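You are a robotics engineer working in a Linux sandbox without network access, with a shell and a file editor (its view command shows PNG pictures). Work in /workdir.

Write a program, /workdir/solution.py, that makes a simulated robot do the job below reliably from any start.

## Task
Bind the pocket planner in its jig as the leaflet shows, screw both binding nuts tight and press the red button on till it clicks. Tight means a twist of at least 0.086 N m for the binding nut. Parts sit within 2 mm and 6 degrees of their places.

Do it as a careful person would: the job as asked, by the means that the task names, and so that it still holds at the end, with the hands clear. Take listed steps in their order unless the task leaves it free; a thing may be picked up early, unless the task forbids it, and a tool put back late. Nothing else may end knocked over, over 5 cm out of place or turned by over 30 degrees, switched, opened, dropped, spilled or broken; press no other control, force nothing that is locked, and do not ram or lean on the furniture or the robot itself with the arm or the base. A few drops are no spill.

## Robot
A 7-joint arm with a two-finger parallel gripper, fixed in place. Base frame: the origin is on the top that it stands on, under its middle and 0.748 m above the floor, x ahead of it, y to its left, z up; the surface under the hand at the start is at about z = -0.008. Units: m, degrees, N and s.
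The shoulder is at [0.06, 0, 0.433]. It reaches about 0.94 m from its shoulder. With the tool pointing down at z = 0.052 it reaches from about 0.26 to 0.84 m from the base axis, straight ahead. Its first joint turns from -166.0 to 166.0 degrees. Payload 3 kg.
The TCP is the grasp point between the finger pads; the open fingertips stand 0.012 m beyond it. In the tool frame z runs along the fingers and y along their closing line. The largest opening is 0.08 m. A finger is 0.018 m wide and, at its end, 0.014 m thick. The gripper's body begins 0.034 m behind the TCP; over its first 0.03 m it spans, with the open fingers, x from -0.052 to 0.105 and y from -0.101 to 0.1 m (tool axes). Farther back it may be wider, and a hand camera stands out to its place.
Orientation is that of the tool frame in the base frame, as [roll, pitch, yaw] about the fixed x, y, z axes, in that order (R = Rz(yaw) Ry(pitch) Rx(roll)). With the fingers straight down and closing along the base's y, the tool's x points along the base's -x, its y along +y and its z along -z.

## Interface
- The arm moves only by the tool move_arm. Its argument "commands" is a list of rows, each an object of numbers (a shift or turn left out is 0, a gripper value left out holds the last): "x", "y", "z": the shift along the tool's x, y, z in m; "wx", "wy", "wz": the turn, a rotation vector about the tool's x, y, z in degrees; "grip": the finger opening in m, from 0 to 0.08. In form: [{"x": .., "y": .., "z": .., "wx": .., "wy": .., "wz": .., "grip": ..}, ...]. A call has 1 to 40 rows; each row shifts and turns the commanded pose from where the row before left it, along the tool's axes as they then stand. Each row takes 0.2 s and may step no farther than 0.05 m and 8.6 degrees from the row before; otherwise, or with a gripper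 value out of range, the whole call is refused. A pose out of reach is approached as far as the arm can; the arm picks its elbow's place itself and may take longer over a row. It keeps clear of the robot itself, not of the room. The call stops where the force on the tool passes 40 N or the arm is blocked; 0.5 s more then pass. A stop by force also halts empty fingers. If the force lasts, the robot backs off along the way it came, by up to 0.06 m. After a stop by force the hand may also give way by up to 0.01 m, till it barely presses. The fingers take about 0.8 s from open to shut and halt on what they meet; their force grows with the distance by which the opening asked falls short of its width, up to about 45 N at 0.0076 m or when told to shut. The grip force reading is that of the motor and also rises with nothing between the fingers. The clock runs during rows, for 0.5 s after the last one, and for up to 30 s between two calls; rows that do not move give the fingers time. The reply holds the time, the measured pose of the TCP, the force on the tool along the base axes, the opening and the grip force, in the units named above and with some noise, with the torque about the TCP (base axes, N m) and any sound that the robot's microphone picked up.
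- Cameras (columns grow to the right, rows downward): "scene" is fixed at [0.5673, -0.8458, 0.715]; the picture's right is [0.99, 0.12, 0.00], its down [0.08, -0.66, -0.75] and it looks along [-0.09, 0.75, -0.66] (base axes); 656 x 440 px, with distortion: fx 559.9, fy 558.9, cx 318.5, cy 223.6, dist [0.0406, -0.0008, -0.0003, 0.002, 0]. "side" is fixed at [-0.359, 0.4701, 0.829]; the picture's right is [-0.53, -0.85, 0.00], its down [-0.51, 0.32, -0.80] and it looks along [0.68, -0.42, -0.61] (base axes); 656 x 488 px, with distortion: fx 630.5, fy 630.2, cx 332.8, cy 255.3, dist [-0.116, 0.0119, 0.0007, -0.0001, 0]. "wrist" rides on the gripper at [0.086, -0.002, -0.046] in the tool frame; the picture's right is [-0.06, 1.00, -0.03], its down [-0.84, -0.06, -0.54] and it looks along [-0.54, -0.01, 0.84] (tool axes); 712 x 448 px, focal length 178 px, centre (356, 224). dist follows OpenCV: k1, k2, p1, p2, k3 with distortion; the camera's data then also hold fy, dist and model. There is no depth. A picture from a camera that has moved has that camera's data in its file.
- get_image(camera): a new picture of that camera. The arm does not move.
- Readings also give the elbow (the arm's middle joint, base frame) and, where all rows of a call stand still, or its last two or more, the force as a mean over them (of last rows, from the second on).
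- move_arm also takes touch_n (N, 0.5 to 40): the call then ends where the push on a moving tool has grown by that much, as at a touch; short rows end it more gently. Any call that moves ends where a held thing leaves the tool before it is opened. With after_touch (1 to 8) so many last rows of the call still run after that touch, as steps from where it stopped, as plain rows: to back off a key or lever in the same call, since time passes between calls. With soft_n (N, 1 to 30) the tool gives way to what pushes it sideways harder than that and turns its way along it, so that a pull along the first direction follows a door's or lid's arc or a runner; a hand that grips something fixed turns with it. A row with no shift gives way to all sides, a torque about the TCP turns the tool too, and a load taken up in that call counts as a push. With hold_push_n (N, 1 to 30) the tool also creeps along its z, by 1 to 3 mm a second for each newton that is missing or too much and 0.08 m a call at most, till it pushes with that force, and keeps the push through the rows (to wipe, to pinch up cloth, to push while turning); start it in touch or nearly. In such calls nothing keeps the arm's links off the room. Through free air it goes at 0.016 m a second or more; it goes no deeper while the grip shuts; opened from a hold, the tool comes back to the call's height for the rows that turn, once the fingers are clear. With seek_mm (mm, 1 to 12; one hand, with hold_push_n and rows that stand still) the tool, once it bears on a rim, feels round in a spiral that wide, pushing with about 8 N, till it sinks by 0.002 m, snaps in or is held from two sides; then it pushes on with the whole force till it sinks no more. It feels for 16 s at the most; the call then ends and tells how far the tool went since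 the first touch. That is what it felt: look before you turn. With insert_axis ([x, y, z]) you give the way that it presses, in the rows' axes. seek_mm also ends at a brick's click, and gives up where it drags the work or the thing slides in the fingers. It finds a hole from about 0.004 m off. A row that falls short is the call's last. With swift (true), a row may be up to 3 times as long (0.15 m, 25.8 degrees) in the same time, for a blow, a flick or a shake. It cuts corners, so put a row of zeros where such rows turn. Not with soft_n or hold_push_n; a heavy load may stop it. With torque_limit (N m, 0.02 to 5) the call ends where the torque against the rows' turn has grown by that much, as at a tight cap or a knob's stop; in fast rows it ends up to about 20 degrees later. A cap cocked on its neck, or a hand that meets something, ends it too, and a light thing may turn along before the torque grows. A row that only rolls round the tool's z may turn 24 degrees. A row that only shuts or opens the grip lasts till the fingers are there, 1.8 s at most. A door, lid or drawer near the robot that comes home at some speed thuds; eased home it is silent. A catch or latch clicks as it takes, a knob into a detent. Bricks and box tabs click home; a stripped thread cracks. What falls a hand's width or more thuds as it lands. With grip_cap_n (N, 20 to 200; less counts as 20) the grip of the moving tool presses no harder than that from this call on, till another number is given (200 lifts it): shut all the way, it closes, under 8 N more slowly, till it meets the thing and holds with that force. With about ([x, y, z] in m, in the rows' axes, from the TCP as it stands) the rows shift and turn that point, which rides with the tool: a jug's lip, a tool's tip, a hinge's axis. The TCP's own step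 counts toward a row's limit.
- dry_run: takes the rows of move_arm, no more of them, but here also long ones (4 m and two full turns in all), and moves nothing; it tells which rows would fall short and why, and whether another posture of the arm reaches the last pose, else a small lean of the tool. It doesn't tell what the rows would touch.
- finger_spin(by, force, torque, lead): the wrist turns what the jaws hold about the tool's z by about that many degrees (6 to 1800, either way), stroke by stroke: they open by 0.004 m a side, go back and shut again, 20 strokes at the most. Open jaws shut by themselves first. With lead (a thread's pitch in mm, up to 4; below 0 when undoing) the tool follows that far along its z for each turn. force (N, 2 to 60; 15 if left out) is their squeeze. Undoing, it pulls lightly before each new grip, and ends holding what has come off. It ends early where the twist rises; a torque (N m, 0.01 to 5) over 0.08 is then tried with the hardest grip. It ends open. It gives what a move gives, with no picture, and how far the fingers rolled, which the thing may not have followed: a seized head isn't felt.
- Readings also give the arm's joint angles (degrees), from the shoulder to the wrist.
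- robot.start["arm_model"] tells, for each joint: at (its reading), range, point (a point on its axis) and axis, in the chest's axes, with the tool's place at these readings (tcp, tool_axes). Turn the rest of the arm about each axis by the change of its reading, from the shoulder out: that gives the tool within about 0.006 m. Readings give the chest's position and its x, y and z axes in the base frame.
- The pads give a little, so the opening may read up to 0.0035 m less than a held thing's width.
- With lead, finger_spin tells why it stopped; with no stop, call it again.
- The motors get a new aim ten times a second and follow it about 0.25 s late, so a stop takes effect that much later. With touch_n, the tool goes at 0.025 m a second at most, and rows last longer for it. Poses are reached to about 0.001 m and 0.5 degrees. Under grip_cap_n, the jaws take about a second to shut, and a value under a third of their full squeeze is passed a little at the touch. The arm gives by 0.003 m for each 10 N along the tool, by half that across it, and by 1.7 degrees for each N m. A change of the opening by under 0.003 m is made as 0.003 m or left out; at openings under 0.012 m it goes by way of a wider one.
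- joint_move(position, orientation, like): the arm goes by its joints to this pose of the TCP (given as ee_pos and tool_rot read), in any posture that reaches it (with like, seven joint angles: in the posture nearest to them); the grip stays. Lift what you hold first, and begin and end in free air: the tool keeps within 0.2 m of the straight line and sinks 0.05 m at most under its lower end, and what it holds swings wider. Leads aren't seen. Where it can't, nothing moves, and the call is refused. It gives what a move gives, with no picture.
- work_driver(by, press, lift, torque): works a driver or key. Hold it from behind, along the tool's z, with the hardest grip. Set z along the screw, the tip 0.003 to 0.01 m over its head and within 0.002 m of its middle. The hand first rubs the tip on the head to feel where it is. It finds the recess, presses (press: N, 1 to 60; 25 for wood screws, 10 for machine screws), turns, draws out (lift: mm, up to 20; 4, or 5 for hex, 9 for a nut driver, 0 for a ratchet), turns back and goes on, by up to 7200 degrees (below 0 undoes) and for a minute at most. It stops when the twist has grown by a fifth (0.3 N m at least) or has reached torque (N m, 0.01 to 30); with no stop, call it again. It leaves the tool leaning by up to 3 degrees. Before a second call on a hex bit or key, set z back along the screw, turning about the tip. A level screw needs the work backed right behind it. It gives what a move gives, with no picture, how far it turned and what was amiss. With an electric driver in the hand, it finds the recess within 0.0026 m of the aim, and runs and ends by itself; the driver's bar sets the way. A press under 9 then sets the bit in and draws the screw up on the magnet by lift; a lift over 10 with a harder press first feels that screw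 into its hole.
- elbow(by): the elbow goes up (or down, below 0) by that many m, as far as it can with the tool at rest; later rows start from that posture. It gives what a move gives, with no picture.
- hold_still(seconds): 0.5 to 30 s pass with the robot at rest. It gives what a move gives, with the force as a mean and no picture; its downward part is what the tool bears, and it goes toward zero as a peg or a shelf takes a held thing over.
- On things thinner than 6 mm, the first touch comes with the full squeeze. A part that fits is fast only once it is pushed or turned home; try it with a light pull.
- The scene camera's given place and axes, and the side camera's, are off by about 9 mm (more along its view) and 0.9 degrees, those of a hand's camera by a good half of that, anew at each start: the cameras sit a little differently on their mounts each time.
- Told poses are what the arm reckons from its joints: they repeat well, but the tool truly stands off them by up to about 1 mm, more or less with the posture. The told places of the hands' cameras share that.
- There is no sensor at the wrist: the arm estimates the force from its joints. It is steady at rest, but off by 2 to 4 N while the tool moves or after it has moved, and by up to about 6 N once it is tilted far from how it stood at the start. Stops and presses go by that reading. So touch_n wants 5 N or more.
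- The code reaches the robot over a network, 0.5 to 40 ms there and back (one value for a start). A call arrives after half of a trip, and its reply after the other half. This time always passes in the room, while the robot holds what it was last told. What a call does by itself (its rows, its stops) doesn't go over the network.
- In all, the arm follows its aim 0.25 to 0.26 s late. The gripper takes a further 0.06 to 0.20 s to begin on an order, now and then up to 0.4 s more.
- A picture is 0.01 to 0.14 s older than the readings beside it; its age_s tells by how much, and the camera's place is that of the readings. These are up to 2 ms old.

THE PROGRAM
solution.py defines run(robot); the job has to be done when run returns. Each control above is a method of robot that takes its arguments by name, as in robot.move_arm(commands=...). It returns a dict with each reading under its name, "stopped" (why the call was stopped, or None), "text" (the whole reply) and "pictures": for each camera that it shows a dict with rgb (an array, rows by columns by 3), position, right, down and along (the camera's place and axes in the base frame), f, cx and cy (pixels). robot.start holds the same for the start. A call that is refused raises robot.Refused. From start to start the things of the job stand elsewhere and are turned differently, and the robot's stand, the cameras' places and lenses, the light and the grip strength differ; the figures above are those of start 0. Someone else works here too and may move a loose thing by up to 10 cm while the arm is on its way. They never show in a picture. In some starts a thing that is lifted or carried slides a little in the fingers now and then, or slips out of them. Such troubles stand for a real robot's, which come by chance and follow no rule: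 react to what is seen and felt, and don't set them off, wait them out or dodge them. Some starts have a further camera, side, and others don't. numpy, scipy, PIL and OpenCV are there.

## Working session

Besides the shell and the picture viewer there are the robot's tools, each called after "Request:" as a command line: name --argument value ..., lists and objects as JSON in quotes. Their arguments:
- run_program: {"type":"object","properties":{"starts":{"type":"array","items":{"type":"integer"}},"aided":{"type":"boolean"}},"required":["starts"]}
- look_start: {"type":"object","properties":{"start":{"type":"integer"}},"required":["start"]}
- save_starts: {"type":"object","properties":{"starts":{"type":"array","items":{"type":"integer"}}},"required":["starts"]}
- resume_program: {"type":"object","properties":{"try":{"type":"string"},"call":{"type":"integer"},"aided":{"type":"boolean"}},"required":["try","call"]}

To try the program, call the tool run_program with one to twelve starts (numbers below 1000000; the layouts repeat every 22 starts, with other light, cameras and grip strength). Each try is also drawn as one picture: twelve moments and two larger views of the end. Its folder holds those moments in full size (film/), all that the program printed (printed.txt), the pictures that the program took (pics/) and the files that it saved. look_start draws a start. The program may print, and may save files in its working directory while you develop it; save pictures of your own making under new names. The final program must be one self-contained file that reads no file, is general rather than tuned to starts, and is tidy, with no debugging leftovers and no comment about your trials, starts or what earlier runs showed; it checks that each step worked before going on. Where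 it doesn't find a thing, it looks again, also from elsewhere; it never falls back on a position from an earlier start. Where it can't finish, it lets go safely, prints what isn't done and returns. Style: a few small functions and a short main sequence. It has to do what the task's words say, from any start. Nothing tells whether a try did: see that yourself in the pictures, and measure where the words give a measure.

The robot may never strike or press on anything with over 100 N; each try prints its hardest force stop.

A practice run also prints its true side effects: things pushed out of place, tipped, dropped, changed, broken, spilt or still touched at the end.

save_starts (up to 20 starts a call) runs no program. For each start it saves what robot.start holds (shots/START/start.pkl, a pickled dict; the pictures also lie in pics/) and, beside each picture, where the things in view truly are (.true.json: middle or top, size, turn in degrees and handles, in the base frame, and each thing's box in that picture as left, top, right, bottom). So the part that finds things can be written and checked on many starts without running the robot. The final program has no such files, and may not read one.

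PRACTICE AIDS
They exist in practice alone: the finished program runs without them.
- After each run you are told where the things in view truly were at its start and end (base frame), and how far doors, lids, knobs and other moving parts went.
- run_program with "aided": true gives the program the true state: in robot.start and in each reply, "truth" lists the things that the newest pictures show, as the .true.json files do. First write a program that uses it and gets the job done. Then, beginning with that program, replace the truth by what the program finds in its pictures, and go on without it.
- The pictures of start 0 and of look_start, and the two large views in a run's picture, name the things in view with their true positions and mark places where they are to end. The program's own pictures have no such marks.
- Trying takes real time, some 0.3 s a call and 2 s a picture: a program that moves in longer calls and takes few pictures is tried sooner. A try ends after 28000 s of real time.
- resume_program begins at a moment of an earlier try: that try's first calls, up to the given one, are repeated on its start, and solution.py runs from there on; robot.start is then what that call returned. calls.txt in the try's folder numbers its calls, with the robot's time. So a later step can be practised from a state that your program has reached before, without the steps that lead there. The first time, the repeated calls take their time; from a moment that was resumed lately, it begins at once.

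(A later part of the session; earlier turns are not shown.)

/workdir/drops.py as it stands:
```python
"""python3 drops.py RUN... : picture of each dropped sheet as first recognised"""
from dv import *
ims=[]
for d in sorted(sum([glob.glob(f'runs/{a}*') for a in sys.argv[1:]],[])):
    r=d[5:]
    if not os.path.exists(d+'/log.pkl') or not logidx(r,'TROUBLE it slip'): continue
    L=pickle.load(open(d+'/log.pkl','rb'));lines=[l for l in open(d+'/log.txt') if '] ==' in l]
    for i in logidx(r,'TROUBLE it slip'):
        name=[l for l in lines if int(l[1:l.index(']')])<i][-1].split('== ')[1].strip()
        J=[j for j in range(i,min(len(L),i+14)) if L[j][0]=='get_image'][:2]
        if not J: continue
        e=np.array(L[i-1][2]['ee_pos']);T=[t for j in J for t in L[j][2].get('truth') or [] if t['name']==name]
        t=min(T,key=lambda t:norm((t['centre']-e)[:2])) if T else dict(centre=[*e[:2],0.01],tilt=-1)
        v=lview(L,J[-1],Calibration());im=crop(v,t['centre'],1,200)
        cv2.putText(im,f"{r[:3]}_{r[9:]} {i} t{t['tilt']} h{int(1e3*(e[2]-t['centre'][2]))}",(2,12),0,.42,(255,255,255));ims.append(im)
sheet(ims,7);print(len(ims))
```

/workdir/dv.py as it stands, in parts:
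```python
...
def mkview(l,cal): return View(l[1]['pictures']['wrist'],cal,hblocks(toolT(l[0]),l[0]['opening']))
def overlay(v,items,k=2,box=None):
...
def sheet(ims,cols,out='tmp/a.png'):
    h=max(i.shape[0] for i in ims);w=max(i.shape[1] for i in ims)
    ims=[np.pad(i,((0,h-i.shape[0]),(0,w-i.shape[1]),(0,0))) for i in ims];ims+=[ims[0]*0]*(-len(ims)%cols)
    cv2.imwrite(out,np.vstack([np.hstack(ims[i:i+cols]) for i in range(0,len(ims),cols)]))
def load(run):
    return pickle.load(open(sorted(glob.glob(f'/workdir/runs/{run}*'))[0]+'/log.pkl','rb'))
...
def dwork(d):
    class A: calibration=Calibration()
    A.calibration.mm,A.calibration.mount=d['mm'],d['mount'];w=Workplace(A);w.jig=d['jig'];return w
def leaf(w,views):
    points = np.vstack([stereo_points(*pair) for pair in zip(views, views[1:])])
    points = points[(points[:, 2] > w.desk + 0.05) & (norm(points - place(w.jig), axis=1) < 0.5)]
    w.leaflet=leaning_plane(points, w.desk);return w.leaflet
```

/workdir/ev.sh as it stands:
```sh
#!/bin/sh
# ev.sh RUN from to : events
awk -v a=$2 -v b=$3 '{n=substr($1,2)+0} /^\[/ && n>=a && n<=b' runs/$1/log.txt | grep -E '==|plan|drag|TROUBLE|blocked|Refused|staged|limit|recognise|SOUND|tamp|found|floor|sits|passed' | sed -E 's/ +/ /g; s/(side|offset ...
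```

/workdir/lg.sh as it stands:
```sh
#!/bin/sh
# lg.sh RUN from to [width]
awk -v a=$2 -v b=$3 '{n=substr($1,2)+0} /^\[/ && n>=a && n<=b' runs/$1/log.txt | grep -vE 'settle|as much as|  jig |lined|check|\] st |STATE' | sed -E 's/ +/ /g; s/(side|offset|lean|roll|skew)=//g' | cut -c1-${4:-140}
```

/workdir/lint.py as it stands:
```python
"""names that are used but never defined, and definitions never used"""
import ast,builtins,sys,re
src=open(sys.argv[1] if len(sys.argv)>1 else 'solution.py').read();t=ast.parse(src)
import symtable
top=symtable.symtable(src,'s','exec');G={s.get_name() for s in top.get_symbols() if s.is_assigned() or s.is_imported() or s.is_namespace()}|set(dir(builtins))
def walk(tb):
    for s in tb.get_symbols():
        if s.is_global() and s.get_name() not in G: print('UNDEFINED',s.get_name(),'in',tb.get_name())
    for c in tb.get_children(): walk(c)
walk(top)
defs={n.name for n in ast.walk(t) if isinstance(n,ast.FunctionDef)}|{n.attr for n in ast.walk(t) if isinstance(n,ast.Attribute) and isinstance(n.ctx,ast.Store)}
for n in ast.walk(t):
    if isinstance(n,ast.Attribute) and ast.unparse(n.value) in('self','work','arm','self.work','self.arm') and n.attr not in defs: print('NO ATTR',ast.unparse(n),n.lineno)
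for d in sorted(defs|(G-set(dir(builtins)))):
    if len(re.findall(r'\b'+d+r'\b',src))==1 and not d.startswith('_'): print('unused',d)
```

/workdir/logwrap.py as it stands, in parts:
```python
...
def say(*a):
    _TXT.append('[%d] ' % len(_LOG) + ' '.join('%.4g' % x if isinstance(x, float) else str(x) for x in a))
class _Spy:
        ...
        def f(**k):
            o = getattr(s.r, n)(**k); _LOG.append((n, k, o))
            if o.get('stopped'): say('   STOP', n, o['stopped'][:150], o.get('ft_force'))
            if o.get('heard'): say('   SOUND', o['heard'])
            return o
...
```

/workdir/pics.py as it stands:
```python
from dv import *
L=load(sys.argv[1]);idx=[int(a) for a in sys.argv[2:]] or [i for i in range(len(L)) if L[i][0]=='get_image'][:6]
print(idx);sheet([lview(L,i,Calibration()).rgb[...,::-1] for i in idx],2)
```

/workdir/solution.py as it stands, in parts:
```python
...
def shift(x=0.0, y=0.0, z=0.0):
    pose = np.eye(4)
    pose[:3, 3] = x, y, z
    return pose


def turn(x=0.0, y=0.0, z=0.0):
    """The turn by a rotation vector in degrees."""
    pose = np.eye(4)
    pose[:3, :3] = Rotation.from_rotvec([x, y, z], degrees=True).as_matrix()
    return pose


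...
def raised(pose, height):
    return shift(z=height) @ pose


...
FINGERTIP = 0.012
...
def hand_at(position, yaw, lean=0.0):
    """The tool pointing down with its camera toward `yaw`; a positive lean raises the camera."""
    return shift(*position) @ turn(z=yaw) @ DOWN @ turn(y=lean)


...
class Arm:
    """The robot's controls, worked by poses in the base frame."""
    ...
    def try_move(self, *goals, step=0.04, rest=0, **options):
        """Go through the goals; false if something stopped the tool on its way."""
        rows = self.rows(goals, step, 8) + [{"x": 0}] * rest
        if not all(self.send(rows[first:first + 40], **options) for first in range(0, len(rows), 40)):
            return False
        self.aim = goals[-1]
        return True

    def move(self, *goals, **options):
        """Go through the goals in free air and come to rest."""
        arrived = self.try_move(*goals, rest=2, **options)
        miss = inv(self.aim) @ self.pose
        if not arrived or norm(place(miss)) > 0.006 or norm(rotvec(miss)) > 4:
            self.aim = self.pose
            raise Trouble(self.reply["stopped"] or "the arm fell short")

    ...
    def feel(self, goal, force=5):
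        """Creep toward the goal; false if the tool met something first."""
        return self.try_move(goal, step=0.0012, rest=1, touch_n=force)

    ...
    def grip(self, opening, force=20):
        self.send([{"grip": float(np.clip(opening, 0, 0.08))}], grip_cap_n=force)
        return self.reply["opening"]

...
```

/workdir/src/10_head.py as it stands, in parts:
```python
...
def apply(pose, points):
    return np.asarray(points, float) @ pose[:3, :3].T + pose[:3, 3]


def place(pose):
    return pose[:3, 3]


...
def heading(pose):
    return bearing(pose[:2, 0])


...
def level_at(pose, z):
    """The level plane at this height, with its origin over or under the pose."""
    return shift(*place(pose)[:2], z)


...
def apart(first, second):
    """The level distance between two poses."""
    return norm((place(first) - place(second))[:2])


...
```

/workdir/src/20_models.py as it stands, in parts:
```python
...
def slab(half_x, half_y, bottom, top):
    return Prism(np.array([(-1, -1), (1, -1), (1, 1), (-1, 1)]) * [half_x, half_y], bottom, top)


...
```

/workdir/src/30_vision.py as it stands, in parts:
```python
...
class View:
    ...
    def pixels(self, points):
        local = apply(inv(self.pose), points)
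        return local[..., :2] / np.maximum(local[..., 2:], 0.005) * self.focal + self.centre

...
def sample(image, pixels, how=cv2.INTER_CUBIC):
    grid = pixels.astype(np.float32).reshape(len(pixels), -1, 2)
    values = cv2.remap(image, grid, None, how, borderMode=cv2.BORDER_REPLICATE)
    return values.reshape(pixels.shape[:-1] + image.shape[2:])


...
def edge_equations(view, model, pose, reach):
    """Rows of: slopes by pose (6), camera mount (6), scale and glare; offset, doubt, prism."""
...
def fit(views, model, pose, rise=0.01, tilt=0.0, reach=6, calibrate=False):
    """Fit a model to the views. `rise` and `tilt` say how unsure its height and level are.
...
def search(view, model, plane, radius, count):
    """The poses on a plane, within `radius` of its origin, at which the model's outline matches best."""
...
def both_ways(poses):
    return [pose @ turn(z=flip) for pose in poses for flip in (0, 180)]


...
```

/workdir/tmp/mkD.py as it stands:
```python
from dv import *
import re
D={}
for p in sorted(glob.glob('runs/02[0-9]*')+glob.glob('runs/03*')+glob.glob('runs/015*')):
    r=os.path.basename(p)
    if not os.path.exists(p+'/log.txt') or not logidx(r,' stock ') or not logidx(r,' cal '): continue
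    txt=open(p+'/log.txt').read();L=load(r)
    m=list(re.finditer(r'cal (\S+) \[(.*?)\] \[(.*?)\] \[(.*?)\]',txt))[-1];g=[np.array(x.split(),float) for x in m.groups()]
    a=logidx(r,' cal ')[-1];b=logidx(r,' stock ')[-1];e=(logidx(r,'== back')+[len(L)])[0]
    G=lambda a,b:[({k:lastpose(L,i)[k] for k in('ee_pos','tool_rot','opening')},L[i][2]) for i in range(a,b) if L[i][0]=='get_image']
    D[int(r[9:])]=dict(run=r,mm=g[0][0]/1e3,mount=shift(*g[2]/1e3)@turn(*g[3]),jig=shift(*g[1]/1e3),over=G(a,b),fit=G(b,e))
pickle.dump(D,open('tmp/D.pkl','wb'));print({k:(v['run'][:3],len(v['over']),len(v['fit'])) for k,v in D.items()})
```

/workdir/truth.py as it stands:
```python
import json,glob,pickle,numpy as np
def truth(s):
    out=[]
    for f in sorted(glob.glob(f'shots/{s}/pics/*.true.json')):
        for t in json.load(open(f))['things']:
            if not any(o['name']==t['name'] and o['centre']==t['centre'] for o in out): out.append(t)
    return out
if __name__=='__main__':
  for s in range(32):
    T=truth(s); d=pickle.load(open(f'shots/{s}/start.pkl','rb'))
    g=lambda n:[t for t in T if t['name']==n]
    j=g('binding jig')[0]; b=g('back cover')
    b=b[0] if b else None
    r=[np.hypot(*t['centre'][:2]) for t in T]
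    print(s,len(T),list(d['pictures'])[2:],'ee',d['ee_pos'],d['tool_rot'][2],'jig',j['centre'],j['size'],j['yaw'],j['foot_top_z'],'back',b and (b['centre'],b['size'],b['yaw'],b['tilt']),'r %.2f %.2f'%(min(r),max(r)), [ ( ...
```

```bash
cd /workdir && n=$(grep 'TROUBLE it slip' runs/031_start8/log.txt | sed -n 1p | tr -dc 0-9); ./ev.sh 031_start8 $n $((n+130)); grep -E 'passed|TROUBLE|SOUND' runs/031_start8/log.txt | cut -c1-90;  n=$(grep 'TROUBLE it slip' runs/031_start8/log.txt | sed -n 2p | tr -dc 0-9); ./lg.sh 031_start8 $n $((n+110)) 100
```

```text
[106] TROUBLE it slipped out of the fingers
[111] == pink divider
[116] rec 14 [(175,50,35)]
[118] drag [-19.79 0. 1.48] [26.78 -0.02] 1.207e-06 270 tilt [-33.48 -0.06] z 17.13
[131] rec 0 [(170,25,5)]
[133] drag [-0. 0. 1.48] [ 0. -33.] 1.207e-06 270 tilt [9.84 0.79] z 7.347
[146] rec 0 [(185,25,5)]
[148] plan (-90,12,0,-8) r 0.4195 tilt [7.82 1.34] z 6.087
[150] drag [0. 0. 1.48] [32.69 -0.11] 1.479e-06 270 tilt [7.82 1.34] z 6.087
[163] rec 0 [(185,10,10),(180,10,10)]
[165] drag [-0. 0. 1.48] [ 0. -33.] 0 -90 tilt [13.98 -0.56] z 7.607
[178] rec 1 [(165,25,10)]
[180] drag [0. 0. 1.48] [-31.98 0.08] 1.479e-06 -90 tilt [14.15 0.56] z 7.804
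[193] rec 0 [(180,5,10),(180,5,5)]
[195] drag [0. 0. 1.48] [ 0. 33.] 0 -90 tilt [11.29 0.1 ] z 6.248
[208] rec 0 [(175,25,10),(165,25,10)]
[210] drag [0. 0. 1.48] [ 0. -33.] 8.538e-07 -90 tilt [10.58 -0.55] z 6.371
[223] rec 0 [(185,25,5)]
[225] drag [ 0. -0. 1.48] [ 0. 33.] 0 270 tilt [9.82 0.11] z 5.737
[106] TROUBLE it slipped out of the fingers
[247]    STOP move_arm stopped in row 12: the force on the tool passed its limit at 40 N (
[293] TROUBLE the pink divider can't be taken
[480] TROUBLE the pink divider can't be taken
[533]    STOP move_arm stopped in row 6: the force on the tool passed its limit at 40 N (t
[679] TROUBLE the pink divider can't be taken
[717]    STOP move_arm stopped in row 7: the force on the tool passed its limit at 43 N (t
[732]    STOP move_arm stopped in row 7: the force on the tool passed its limit at 40 N (t
[1299]    SOUND thud
[1299] TROUBLE it slipped out of the fingers
[1420] TROUBLE the arm fell short
[1500] TROUBLE the arm fell short
[1744] TROUBLE the button can't be taken
[1984] TROUBLE the button can't be taken
[2154] TROUBLE the button does not go on
[1299] STOP move_arm stopped in row 10: the held thing left the tool; the commanded pose is now the 
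[1299] SOUND thud
[1299] TROUBLE it slipped out of the fingers
[1307] sits [2.19 0.72 2.9 ] 0.3429 0.2975
[1307] == button
[1314] fitting red [ 206.31 -306.15 8.48] 180 1.08 0.9216 0.9216 -90
[1320] fitting red [ 206.43 -306.45 8.2 ] 180 1.08 0.9257 0.9257 -90
[1320] fitting brass [ 313.21 -256.75 26.21] 180 0.4739 0.6173 0.6719 158.4
[1320] fitting brass [ 333.13 -207.4 23.66] 180 0.417 0.6453 0.6736 -105.7
[1320] found [ 206.43 -306.45 8.2 ] 180 9
[1322] plan -180 1.207e-06 -1.421e-14 72
[1329] floor True 25.7
[1337] fitting red [ 206.26 -306.33 8.84] 180 1.08 0.9247 0.9247 -90
[1337] fitting brass [ 330.95 -208.44 11.54] 0 0.431 0.637 0.6731 -102.8
[1337] found [ 206.26 -306.33 8.84] 180 9.641
[1339] plan -15 8.538e-07 -1.421e-14 72
[1347] floor True 24.96
[1355] fitting red [ 206.23 -306.31 9.13] 180 1.08 0.9195 0.9195 -90
[1355] fitting brass [ 332.69 -207.64 24.28] 180 0.5415 0.6347 0.6674 -104.9
[1355] found [ 206.23 -306.31 9.13] 180 9.929
[1357] plan -165 8.538e-07 -1.421e-14 72
[1366] floor True 24.77
[1374] fitting red [ 206.36 -306.31 8.88] 180 1.08 0.9235 0.9235 -90
[1374] fitting brass [ 331.41 -208.16 11.18] 0 0.4746 0.6436 0.667 -106.4
[1374] found [ 206.36 -306.31 8.88] 180 9.683
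[1376] plan -30 0 -1.421e-14 72
[1382] floor True 25.22
[1390] fitting red [ 206.45 -306.52 8.44] 180 1.08 0.9235 0.9235 -90
[1390] fitting brass [ 332.31 -207.84 24.82] 180 0.507 0.6213 0.6576 -106.3
[1390] fitting brass [ 311.52 -257.63 28.69] 180 0.3759 0.6206 0.6806 172
[1390] found [ 206.45 -306.52 8.44] 180 9.241
[1392] plan -150 0 -1.421e-14 72
[1399] floor True 25.26
[1407] fitting red [ 206.38 -306.23 8.9 ] 180 1.08 0.9242 0.9242 -90
[1407] fitting brass [ 332.05 -207.82 24.99] 180 0.5689 0.6386 0.6774 -102.3
[1407] fitting brass [ 313.09 -257.33 26.21] 180 0.45 0.6032 0.6765 165.1
[1407] found [ 206.38 -306.23 8.9 ] 180 9.705
[1409] plan -45 8.538e-07 -1.421e-14 72
```

```bash
cd /workdir && ./ev.sh 031_start15 666 790 60 | grep -E 'plan|floor' | paste - - ; ./lg.sh 031_start13 76 150 110 | grep -v held; python3 pics.py 031_start15 623 >/dev/null; cp tmp/a.png tmp/b.png; python3 pics.py 031_start8 1319 115 145; python3 -c "
import cv2
a=cv2.imread('tmp/a.png');b=cv2.imread('tmp/b.png');a[448:,712:]=b[:448,:712];cv2.imwrite('tmp/a.png',a)"
```

```text
[675] plan 30 0 -90 1.207e-06	[681] floor True 19.79
[691] plan -45 0 -90 1.207e-06	[697] floor True 19.58
[707] plan 45 0 -90 1.207e-06	[713] floor True 19.39
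[723] plan 30 20 -90 20	[729] floor True 19.26
[739] plan -60 0 -90 1.207e-06	[748] floor True 19.25
[758] plan 60 0 -90 1.207e-06	[765] floor True 19.51
[775] plan 45 20 -90 20	[782] floor True 19.67
[76] lower left 2.861 height 9.829
[78] lower left 3.261 height 10.27
[80] lower left 2.861 height 9.807
[82] lower left 3.061 height 10.02
[84] lower left 3.461 height 10.52
[87] STOP move_arm stopped in row 4: the force on the tool passed its limit at 40 N (the readings are from aft
[87] TROUBLE stopped in row 4: the force on the tool passed its limit at 40 N (the readings are from after the
[98] change inf
[98] == back cover
[103] recognise 0 [(165, 5, 15), (160, 5, 15)]
[105] drag [ 0. -0. 2.85] [-0. 33.] 0 270 tilt [19.32 -0.63] z 20.14
[118] recognise 0 [(155, 25, 10), (140, 25, 5), (120, 25, 5)]
[120] plan Grasp(-90, 0, 0, 0) r 0.3133 tilt [ 0.07 -11.58] z 12.01
[125] hover [-0.41 0.19 -1.45 0.05 -0.08 -0.08] 0.9439 0.6325
[141] lower left 0.7741 height 0.9663
[142] down [-0.1 -2.22 1.45 1.32 1.12 0.67]
[1319, 115, 145]
```

View /workdir/tmp/a.png

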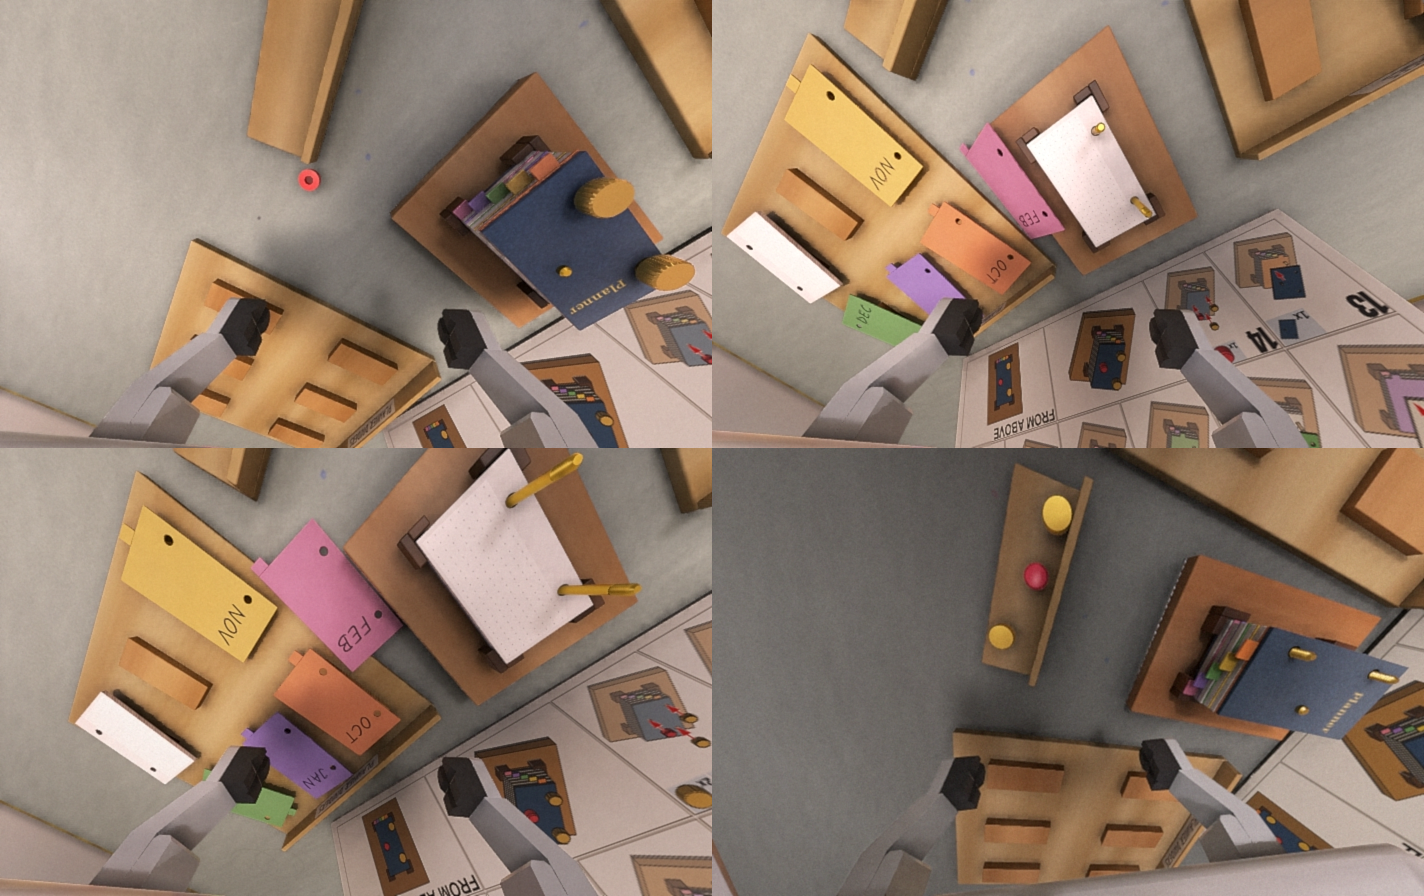

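```bash
cd /workdir
cat > g1.py <<'E'


def run(robot):
    arm = Arm(robot)
    spot = np.array([0.40, -0.32, -0.008])
    arm.grip(0)
    for roll, lean in (0, 0), (7, 0), (-7, 0), (15, 0), (-15, 0), (22, 0), (-22, 0), (0, 0), (0, 10), (0, -10), (0, 20), (0, 35), (8, 20), (-8, 20), (15, 20), (-15, 20):
        h = hand_at(spot, 180, lean) @ turn(x=roll) @ shift(z=-FINGERTIP)
        arm.move(raised(h, 0.04), raised(h, 0.015))
        arm.feel(raised(h, -0.006))
        p = arm.pose @ shift(z=FINGERTIP)
        say(roll, lean, 'tip centre z', (p[2, 3] + 0.008) * 1e3, arm.reply['ft_force'], arm.reply['opening'], arm.reply['tool_rot'])
        arm.try_move(raised(h, 0.04))
E
cat src/[0-8]*.py g1.py logwrap.py > solution.py; python3 - <<'E'
from truth import *
for s in range(22):
    T=truth(s);F=[t for t in T if t['name'] in('binding nut','cover button')];c=np.array([t['centre'][:2] for t in F])
    print(s,[t['size'] for t in F][1:],[t['size'][1] for t in T if t['name']=='binding jig'],sorted(int(1e3*np.linalg.norm(c[i]-c[j])) for i in range(len(c)) for j in range(i))[:2],[t['size'][2] for t in T if 'divider' in t['name']][:1])
E
```

```text
0 [[0.018, 0.018, 0.011], [0.016, 0.016, 0.009]] [0.157] [33, 44] [0.002]
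1 [[0.019, 0.019, 0.011], [0.016, 0.016, 0.009]] [0.165] [35, 73] [0.002]
2 [[0.019, 0.019, 0.012], [0.017, 0.017, 0.01]] [0.17] [38, 52] [0.002]
3 [[0.018, 0.018, 0.011], [0.016, 0.016, 0.009]] [0.159] [36, 51] [0.002]
4 [[0.019, 0.019, 0.011], [0.017, 0.017, 0.01]] [0.166] [65, 74] [0.002]
5 [[0.019, 0.019, 0.012], [0.017, 0.017, 0.01]] [0.168] [35, 54] [0.002]
6 [[0.017, 0.017, 0.011], [0.016, 0.016, 0.009]] [0.155] [36, 52] [0.002]
7 [[0.017, 0.017, 0.011], [0.016, 0.016, 0.009]] [0.155] [39, 47] [0.002]
8 [[0.018, 0.018, 0.011], [0.016, 0.016, 0.009]] [0.158] [37, 54] [0.002]
9 [[0.017, 0.017, 0.01], [0.015, 0.015, 0.009]] [0.149] [32, 47] [0.001]
10 [[0.019, 0.019, 0.011], [0.017, 0.017, 0.01]] [0.167] [31, 64] [0.002]
11 [[0.018, 0.018, 0.011], [0.016, 0.016, 0.009]] [0.163] [42, 42] [0.002]
12 [[0.018, 0.018, 0.011], [0.016, 0.016, 0.009]] [0.163] [49, 53] [0.002]
13 [[0.017, 0.017, 0.01], [0.015, 0.015, 0.009]] [0.153] [45, 67] [0.002]
14 [[0.017, 0.017, 0.01], [0.015, 0.015, 0.009]] [0.148] [35, 56] [0.001]
15 [[0.019, 0.019, 0.011], [0.017, 0.017, 0.01]] [0.167] [37, 48] [0.002]
16 [[0.018, 0.018, 0.011], [0.016, 0.016, 0.009]] [0.161] [40, 88] [0.002]
17 [[0.018, 0.018, 0.011], [0.016, 0.016, 0.009]] [0.158] [51, 117] [0.002]
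18 [[0.019, 0.019, 0.011], [0.017, 0.017, 0.01]] [0.166] [50, 73] [0.002]
19 [[0.018, 0.018, 0.011], [0.016, 0.016, 0.009]] [0.158] [35, 72] [0.002]
20 [[0.018, 0.018, 0.011], [0.016, 0.016, 0.009]] [0.157] [38, 78] [0.002]
21 [[0.019, 0.019, 0.012], [0.017, 0.017, 0.01]] [0.168] [66, 67] [0.002]
```

Request:
run_program --starts '[0]' --aided true

```text
start 0: the program ran to its end; ended at 93 s after 49 calls; force stops 0; side effects: none; picture: runs/032_start0/film.png
truly, at the start (base frame, m): binding jig middle [0.551, -0.026, 0.008], turned 133.0 degrees; back cover middle [0.308, -0.072, 0.025], turned 53.0 degrees; page block middle [0.742, -0.358, 0.011], turned 9.0 degrees; pink divider middle [0.805, -0.227, 0.009], turned 124.0 degrees; page block middle [0.387, 0.143, 0.011], turned -52.0 degrees; purple divider middle [0.721, -0.189, 0.009], turned 145.0 degrees; page block middle [0.457, 0.074, 0.011], turned -54.0 degrees; green divider middle [0.646, -0.144, 0.009], turned 151.0 degrees; page block middle [0.32, 0.198, 0.011], turned -53.0 degrees; yellow divider middle [0.654, -0.32, 0.009], turned 175.0 degrees; page block middle [0.214, 0.089, 0.011], turned -51.0 degrees; orange divider middle [0.573, -0.269, 0.009], turned 143.0 degrees; front cover middle [0.282, 0.034, 0.012], turned 122.0 degrees; binding nut middle [0.403, -0.189, 0.005], turned 105.0 degrees; binding nut middle [0.479, -0.206, 0.005], turned 70.0 degrees; cover button middle [0.435, -0.199, 0.004], turned 132.0 degrees
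truly, at the end (base frame, m): binding jig middle [0.551, -0.026, 0.008], turned 133.0 degrees; back cover middle [0.308, -0.072, 0.025], turned 53.0 degrees; page block middle [0.742, -0.358, 0.011], turned 9.0 degrees; pink divider middle [0.805, -0.227, 0.009], turned 124.0 degrees; page block middle [0.387, 0.143, 0.011], turned -52.0 degrees; purple divider middle [0.721, -0.189, 0.009], turned 145.0 degrees; page block middle [0.457, 0.074, 0.011], turned -54.0 degrees; green divider middle [0.646, -0.144, 0.009], turned 151.0 degrees; page block middle [0.32, 0.198, 0.011], turned -53.0 degrees; yellow divider middle [0.654, -0.32, 0.009], turned 175.0 degrees; page block middle [0.214, 0.089, 0.011], turned -51.0 degrees; orange divider middle [0.573, -0.269, 0.009], turned 143.0 degrees; front cover middle [0.282, 0.034, 0.012], turned 122.0 degrees; binding nut middle [0.403, -0.189, 0.005], turned 105.0 degrees; binding nut middle [0.479, -0.206, 0.005], turned 70.0 degrees; cover button middle [0.435, -0.199, 0.004], turned 132.0 degrees
```

```bash
cd /workdir && grep -v STOP runs/032_start0/log.txt
```

```text
[4] 0 0 tip centre z 0.1 [1.1, -0.5, -0.3] 0 [-180.0, 0.0, -179.9]
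[7] 7 0 tip centre z 1.592 [0.1, -0.6, 2.3] 0 [-172.9, 0.1, -180.0]
[10] -7 0 tip centre z 1.787 [0.4, -0.4, 2.4] 0 [173.1, -0.1, 179.7]
[13] 15 0 tip centre z 3.304 [1.6, -0.6, 2.1] 0 [-165.1, -0.1, -179.9]
[16] -15 0 tip centre z 3.514 [0.4, -1.0, 1.8] 0 [164.9, 0.0, -179.8]
[19] 22 0 tip centre z 4.874 [-0.3, -0.2, 1.3] 0 [-158.0, -0.1, 179.7]
[22] -22 0 tip centre z 5.074 [0.4, -1.0, 1.9] 0 [158.0, 0.4, -179.6]
[25] 0 0 tip centre z 0.1002 [-0.5, -0.6, 1.3] 0 [180.0, -0.3, 179.6]
[28] 0 10 tip centre z 1.582 [-0.5, -0.5, 2.7] 0 [-180.0, -10.0, -179.9]
[31] 0 -10 tip centre z 1.586 [0.4, -2.0, 1.3] 0 [-179.9, 10.1, -179.9]
[34] 0 20 tip centre z 3.224 [0.3, 0.1, 1.2] 0 [-180.0, -20.0, -180.0]
[37] 0 35 tip centre z 5.158 [0.1, 0.7, 1.5] 0 [-180.0, -34.9, 179.8]
[40] 8 20 tip centre z 4.841 [-0.3, -2.1, 1.0] 0 [-172.0, -20.1, -179.8]
[43] -8 20 tip centre z 4.829 [-0.9, -2.4, 1.3] 0 [171.9, -19.9, -179.9]
[46] 15 20 tip centre z 6.401 [0.5, 1.4, 0.6] 0 [-165.0, -19.9, 179.9]
[49] -15 20 tip centre z 6.207 [1.0, -1.6, 2.6] 0 [165.3, -20.2, 179.9]
```

```bash
cd /workdir && cat > tmp/h1.py <<'E'
from dv import *
D=pickle.load(open('tmp/D.pkl','rb'))
def sgm(cost,p):
    total=np.zeros_like(cost)
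    for k in range(4):
        c=np.rot90(cost,k).copy()
        for i in range(1,len(c)):
            c[i]+=np.minimum(c[i-1]-c[i-1].min(-1,keepdims=True),p)
        total+=np.rot90(c,-k)
    return total
def relief(views,centre,half=.11,pitch=.001,p=4):
    steps=np.arange(-half,half,pitch);zs=np.arange(0,.042,.002)
    grid=np.stack([*np.meshgrid(steps,steps),np.zeros((len(steps),)*2)],-1)+centre
    feats=[]
    for v in views:
        s=np.log(v.light+.01);f=s-cv2.GaussianBlur(s,(0,0),2.5)
        feats.append(np.dstack([np.tanh(f/.04),4*(s-s.mean(2,keepdims=True))]).astype(np.float32))
    cost=[]
    for z in zs:
        P=[v.pixels(grid+[0,0,z]) for v in views]
        F=[np.where(sample(v.hidden,u,cv2.INTER_NEAREST)[...,None],np.nan,np.dstack([sample(f[...,:3].copy(),u,cv2.INTER_LINEAR),sample(f[...,3:].copy(),u,cv2.INTER_LINEAR)])) for v,u,f in zip(views,P,feats)]
        d=np.array([abs(a-b).mean(2) for i,a in enumerate(F) for b in F[:i]])
        cost.append((np.nansum(np.minimum(d,.5),0)+.1)/(np.isfinite(d).sum(0)+.5))
    cost=np.dstack(cost);best=sgm(cost,p).argmin(2)
    return zs[best],grid
ims=[];im2=[]
for s in (0,4,19,21):
    d=D[s];w=dwork(d);V=[mkview(l,w.arm.calibration) for l in d['fit']]
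    T=[t for t in d['fit'][0][1]['truth'] if t['name'] in('binding nut','cover button')]
    c=np.mean([t['centre'] for t in T],0)*.7+.3*place(w.jig);c[2]=w.desk;t0=time.time()
    H,g=relief([V[i] for i in(1,2,3,4,6)],c,.175,p=2);print(time.time()-t0)
    g[...,2]+=H
    ims.append(sample(V[0].rgb,V[0].pixels(g))[...,::-1]);im2.append(cv2.applyColorMap((H/.04*255).astype(np.uint8),cv2.COLORMAP_TURBO))
sheet(ims+im2,4)
E
python3 - < tmp/h1.py
```

```text
1.721682071685791
1.549426794052124
1.533121109008789
1.5083396434783936
```

View /workdir/tmp/a.png

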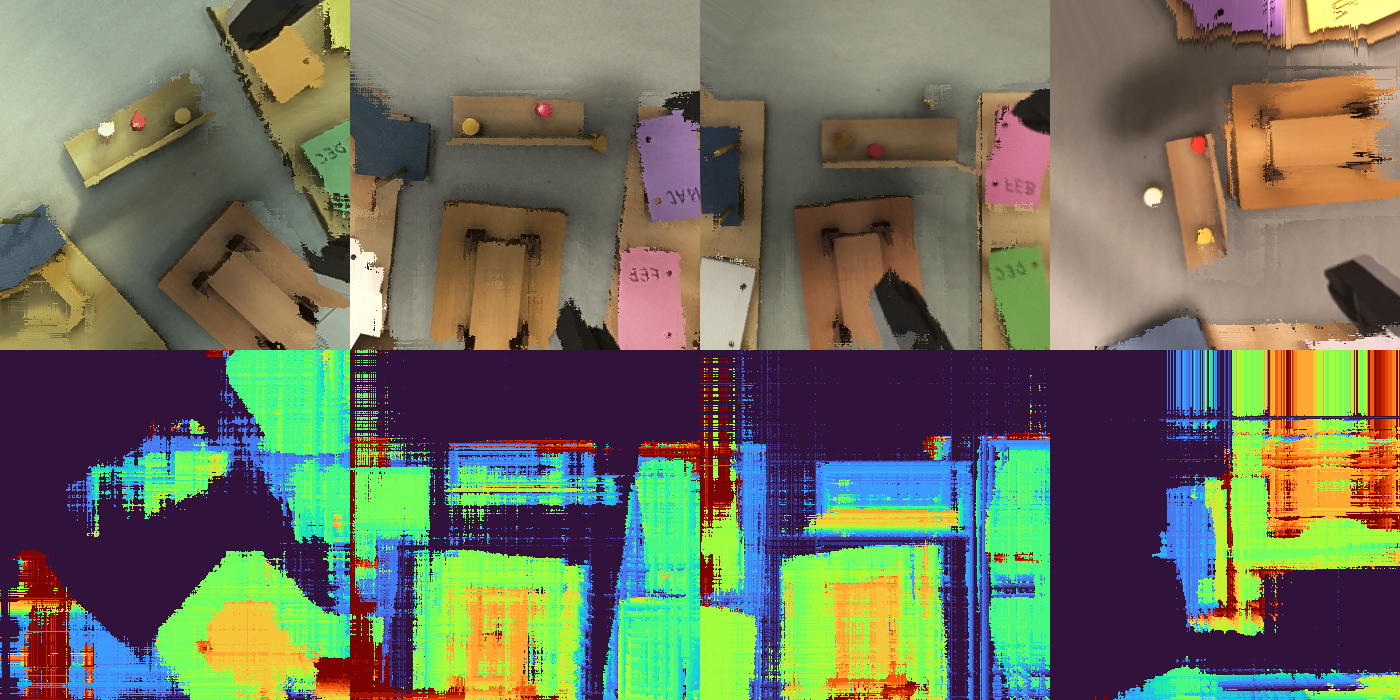

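```bash
cd /workdir && python3 - < tmp/mkD.py && cat > tmp/h2.py <<'E'
from dv import *
D=pickle.load(open('tmp/D.pkl','rb'))
ims=[]
for s,d in sorted(D.items()):
    w=dwork(d);V=[mkview(l,w.arm.calibration) for l in d['over']][:3];leaf(w,V)
    P=level_at(w.jig,w.desk+.008)@turn(z=heading(w.leaflet))
    g=apply(P,np.stack([*np.meshgrid(np.arange(-.44,.44,.0025),np.arange(.14,-.29,-.0025))]+[np.zeros((172,352))],-1))
    im=sample(V[0].rgb,V[0].pixels(g))[...,::-1].copy();cv2.putText(im,str(s),(2,12),0,.45,(0,0,255));ims.append(im)
sheet(ims,4)
E
python3 - < tmp/h2.py
```

```text
{14: ('023', 3, 0), 19: ('031', 3, 0), 9: ('015', 3, 0), 20: ('027', 3, 7), 0: ('029', 3, 7), 1: ('029', 3, 7), 11: ('025', 3, 0), 12: ('027', 3, 7), 17: ('029', 9, 7), 2: ('029', 3, 7), 21: ('029', 6, 7), 4: ('029', 3, 7), 6: ('029', 3, 7), 16: ('029', 3, 7), 5: ('029', 3, 7), 10: ('031', 3, 0), 13: ('031', 3, 0), 15: ('031', 3, 0), 18: ('031', 3, 0), 3: ('031', 3, 0), 7: ('031', 3, 0), 8: ('031', 3, 0)}
```

View /workdir/tmp/a.png

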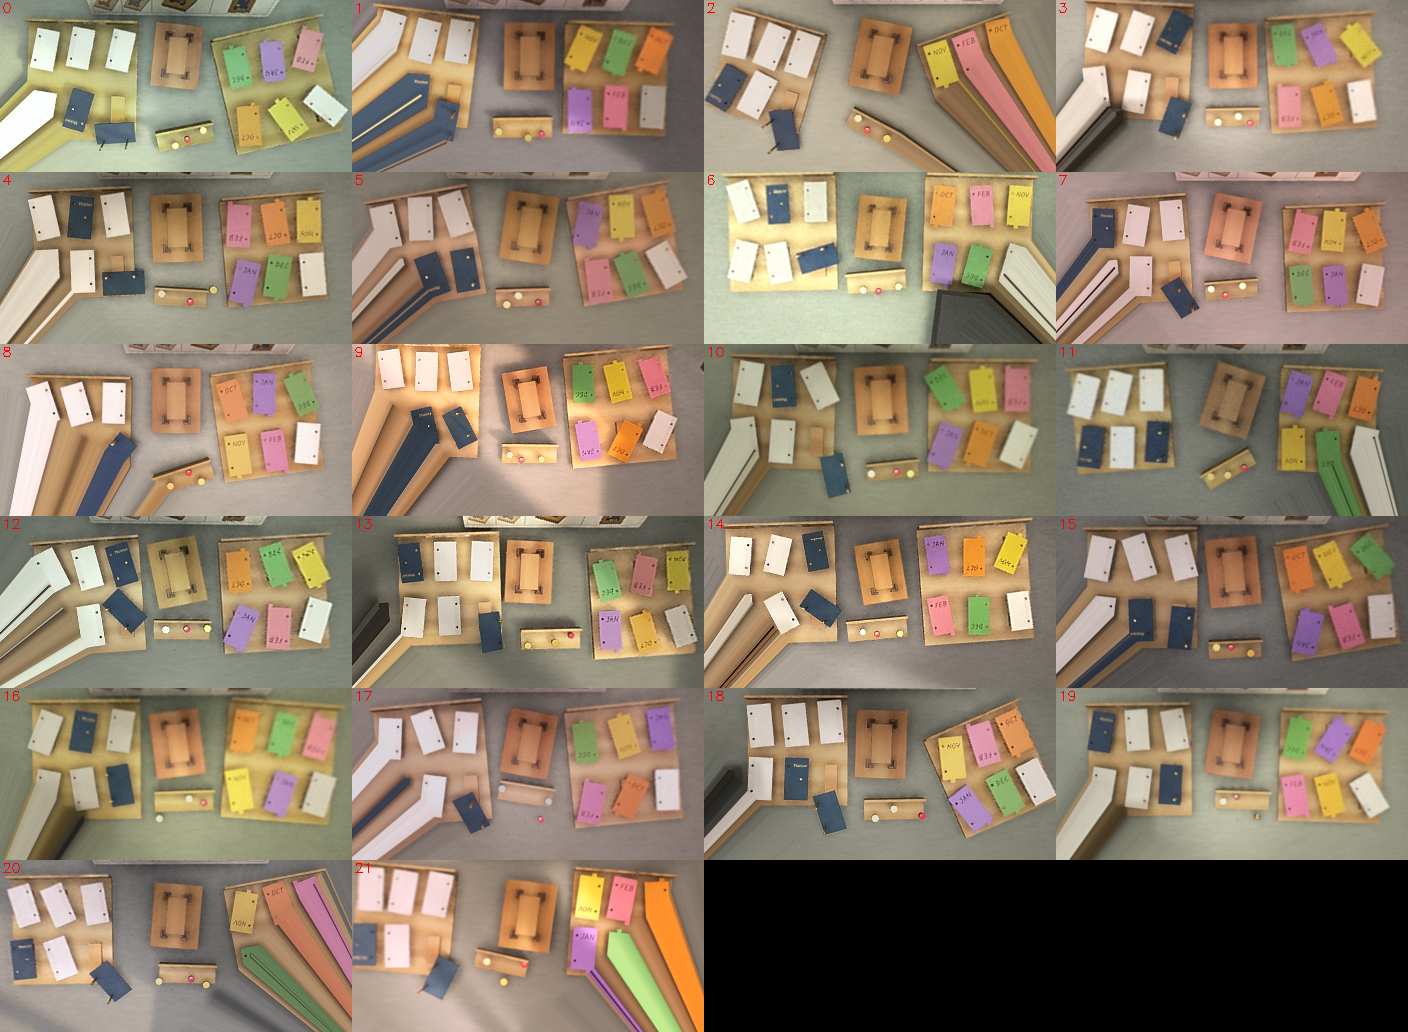

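```bash
cd /workdir && cat > tmp/h3.py <<'E'
from dv import *
D=pickle.load(open('tmp/D.pkl','rb'))
def tray(hx,hy,t,wt,wh):
    w=slab(hx,wt/2,t,wh);return [slab(hx,hy,0,t),w._replace(outline=w.outline+[0,hy-wt/2])]
def score(V,M,p):
    r=np.vstack([edge_equations(v,M,p,2) for v in V]);return np.nan_to_num(np.exp(-(r[:,14]/(.6+r[:,15]*.5))**2)).mean()
def tune(V,mk,x,pose,steps):
    x=np.array(x,float)
    def f(x):
        p=fit(V,mk(*x),pose,rise=0,reach=4).pose;return score(V,mk(*x),p),p
    best,pose=f(x)
    for k in 2,1,1,.5:
        for i in range(len(x)):
            for sg in 1,-1:
                y=x.copy();y[i]+=sg*k*steps[i];sc,p=f(y)
                if sc>best: best,pose,x=sc,p,y;break
    return x.round(1),round(best,2)
for s in (0,2,4,6,12,16,17,19):
    d=D[s];w=dwork(d);V=[mkview(l,w.arm.calibration) for l in d['over'][:3]+d['fit'][:5:2]]
    out=[]
    for x,n in ((135,138,7,5,35),2),((72,24,7,5,35),1):
        M=tray(*x);G=both_ways([g for v in V[:2] for g in search(v,M,level_at(w.jig,w.desk),.4,4)])
        Fs=sorted([fit(V[:3],M,g,rise=0,reach=4) for g in G],key=lambda f:-f.whole);K=[]
        for f in Fs:
            if all(apart(f.pose,k.pose)>.1 for k in K): K.append(f)
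        out+=[tune(V,tray,x,k.pose,(2,2,1,1,2)) for k in K[:n]]
    print(s,'%.3f'%(w.mm*1e3),*[f'{a} {b}' for a,b in out])
E
python3 - < tmp/h3.py
```

```text
0 0.972 [134.  140.    8.    6.5  35. ] 0.45 [133.  141.    3.5   2.5  30. ] 0.34 [72. 26.  9.  8. 37.] 0.5
2 1.060 [136.  142.    8.    8.5  42. ] 0.38 [130.  141.    6.5   4.5  29. ] 0.33 [67. 24.  9.  5. 29.] 0.53
4 1.031 [127.  136.    7.    3.5  32. ] 0.42 [134.  140.    7.5   8.   37. ] 0.33 [68.  24.   3.5  5.  35. ] 0.42
6 0.966 [131. 142.   6.   3.  35.] 0.34 [139.  139.    8.5   3.5  35. ] 0.49 [68.  21.   7.5  0.5 31. ] 0.38
12 1.007 [130.  138.    5.5   5.5  39. ] 0.62 [130.  138.    7.5   5.   35. ] 0.61 [71.  24.   6.5  5.  39. ] 0.54
16 1.001 [135.  138.    7.5   6.   35. ] 0.49 [135.  135.    5.5   4.5  34. ] 0.33 [79.  22.   8.   6.5 34. ] 0.41
17 0.988 [138.  142.    7.5   5.5  33. ] 0.51 [135.  138.    9.5   3.   35. ] 0.39 [68.  24.   8.5  5.  30. ] 0.64
19 0.984 [128.  139.   10.5   6.5  32. ] 0.66 [130.  139.    7.5   6.5  32. ] 0.56 [76.  24.   6.5  4.5 30. ] 0.79
```

```bash
cd /workdir && cat > tmp/h4.py <<'E'
exec(open('tmp/h3.py').read().split('for s in (0')[0])
ims=[]
for s in (12,19,0,4):
    d=D[s];w=dwork(d);V=[mkview(l,w.arm.calibration) for l in d['over'][:3]+d['fit'][:5:2]]
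    items=[]
    for x,n in ((130,138,7,5,33),2),((72,24,7,5,31),1):
        M=tray(*x);G=both_ways([g for v in V[:2] for g in search(v,M,level_at(w.jig,w.desk),.4,4)])
        Fs=sorted([fit(V[:3],M,g,rise=0,reach=4) for g in G],key=lambda f:-f.whole);K=[]
        for f in Fs:
            if all(apart(f.pose,k.pose)>.1 for k in K): K.append(f)
        print(s,[(round(k.body,2).item(),round(k.detail,2).item()) for k in K[:n+2]]);items+=[(M,k.pose) for k in K[:n]]
    ims.append(overlay(V[1],items,2,(720,400)))
sheet(ims,2)
E
python3 - < tmp/h4.py
```

```text
12 [(0.84, 0.81), (0.92, 0.74), (0.44, 0.37), (0.4, 0.36)]
12 [(0.81, 0.81), (0.39, 0.61), (0.25, 0.48)]
19 [(0.76, 0.63), (0.73, 0.54), (0.26, 0.34)]
19 [(0.8, 0.9), (0.2, 0.39), (0.17, 0.31)]
0 [(0.74, 0.34), (0.57, 0.51), (0.23, 0.61), (0.45, 0.27)]
0 [(0.44, 0.72), (0.75, 0.23), (0.3, 0.38)]
4 [(0.48, 0.82), (0.54, 0.4), (0.41, 0.56), (0.4, 0.37)]
4 [(0.81, 0.59), (0.6, 0.34), (0.45, 0.29)]
```

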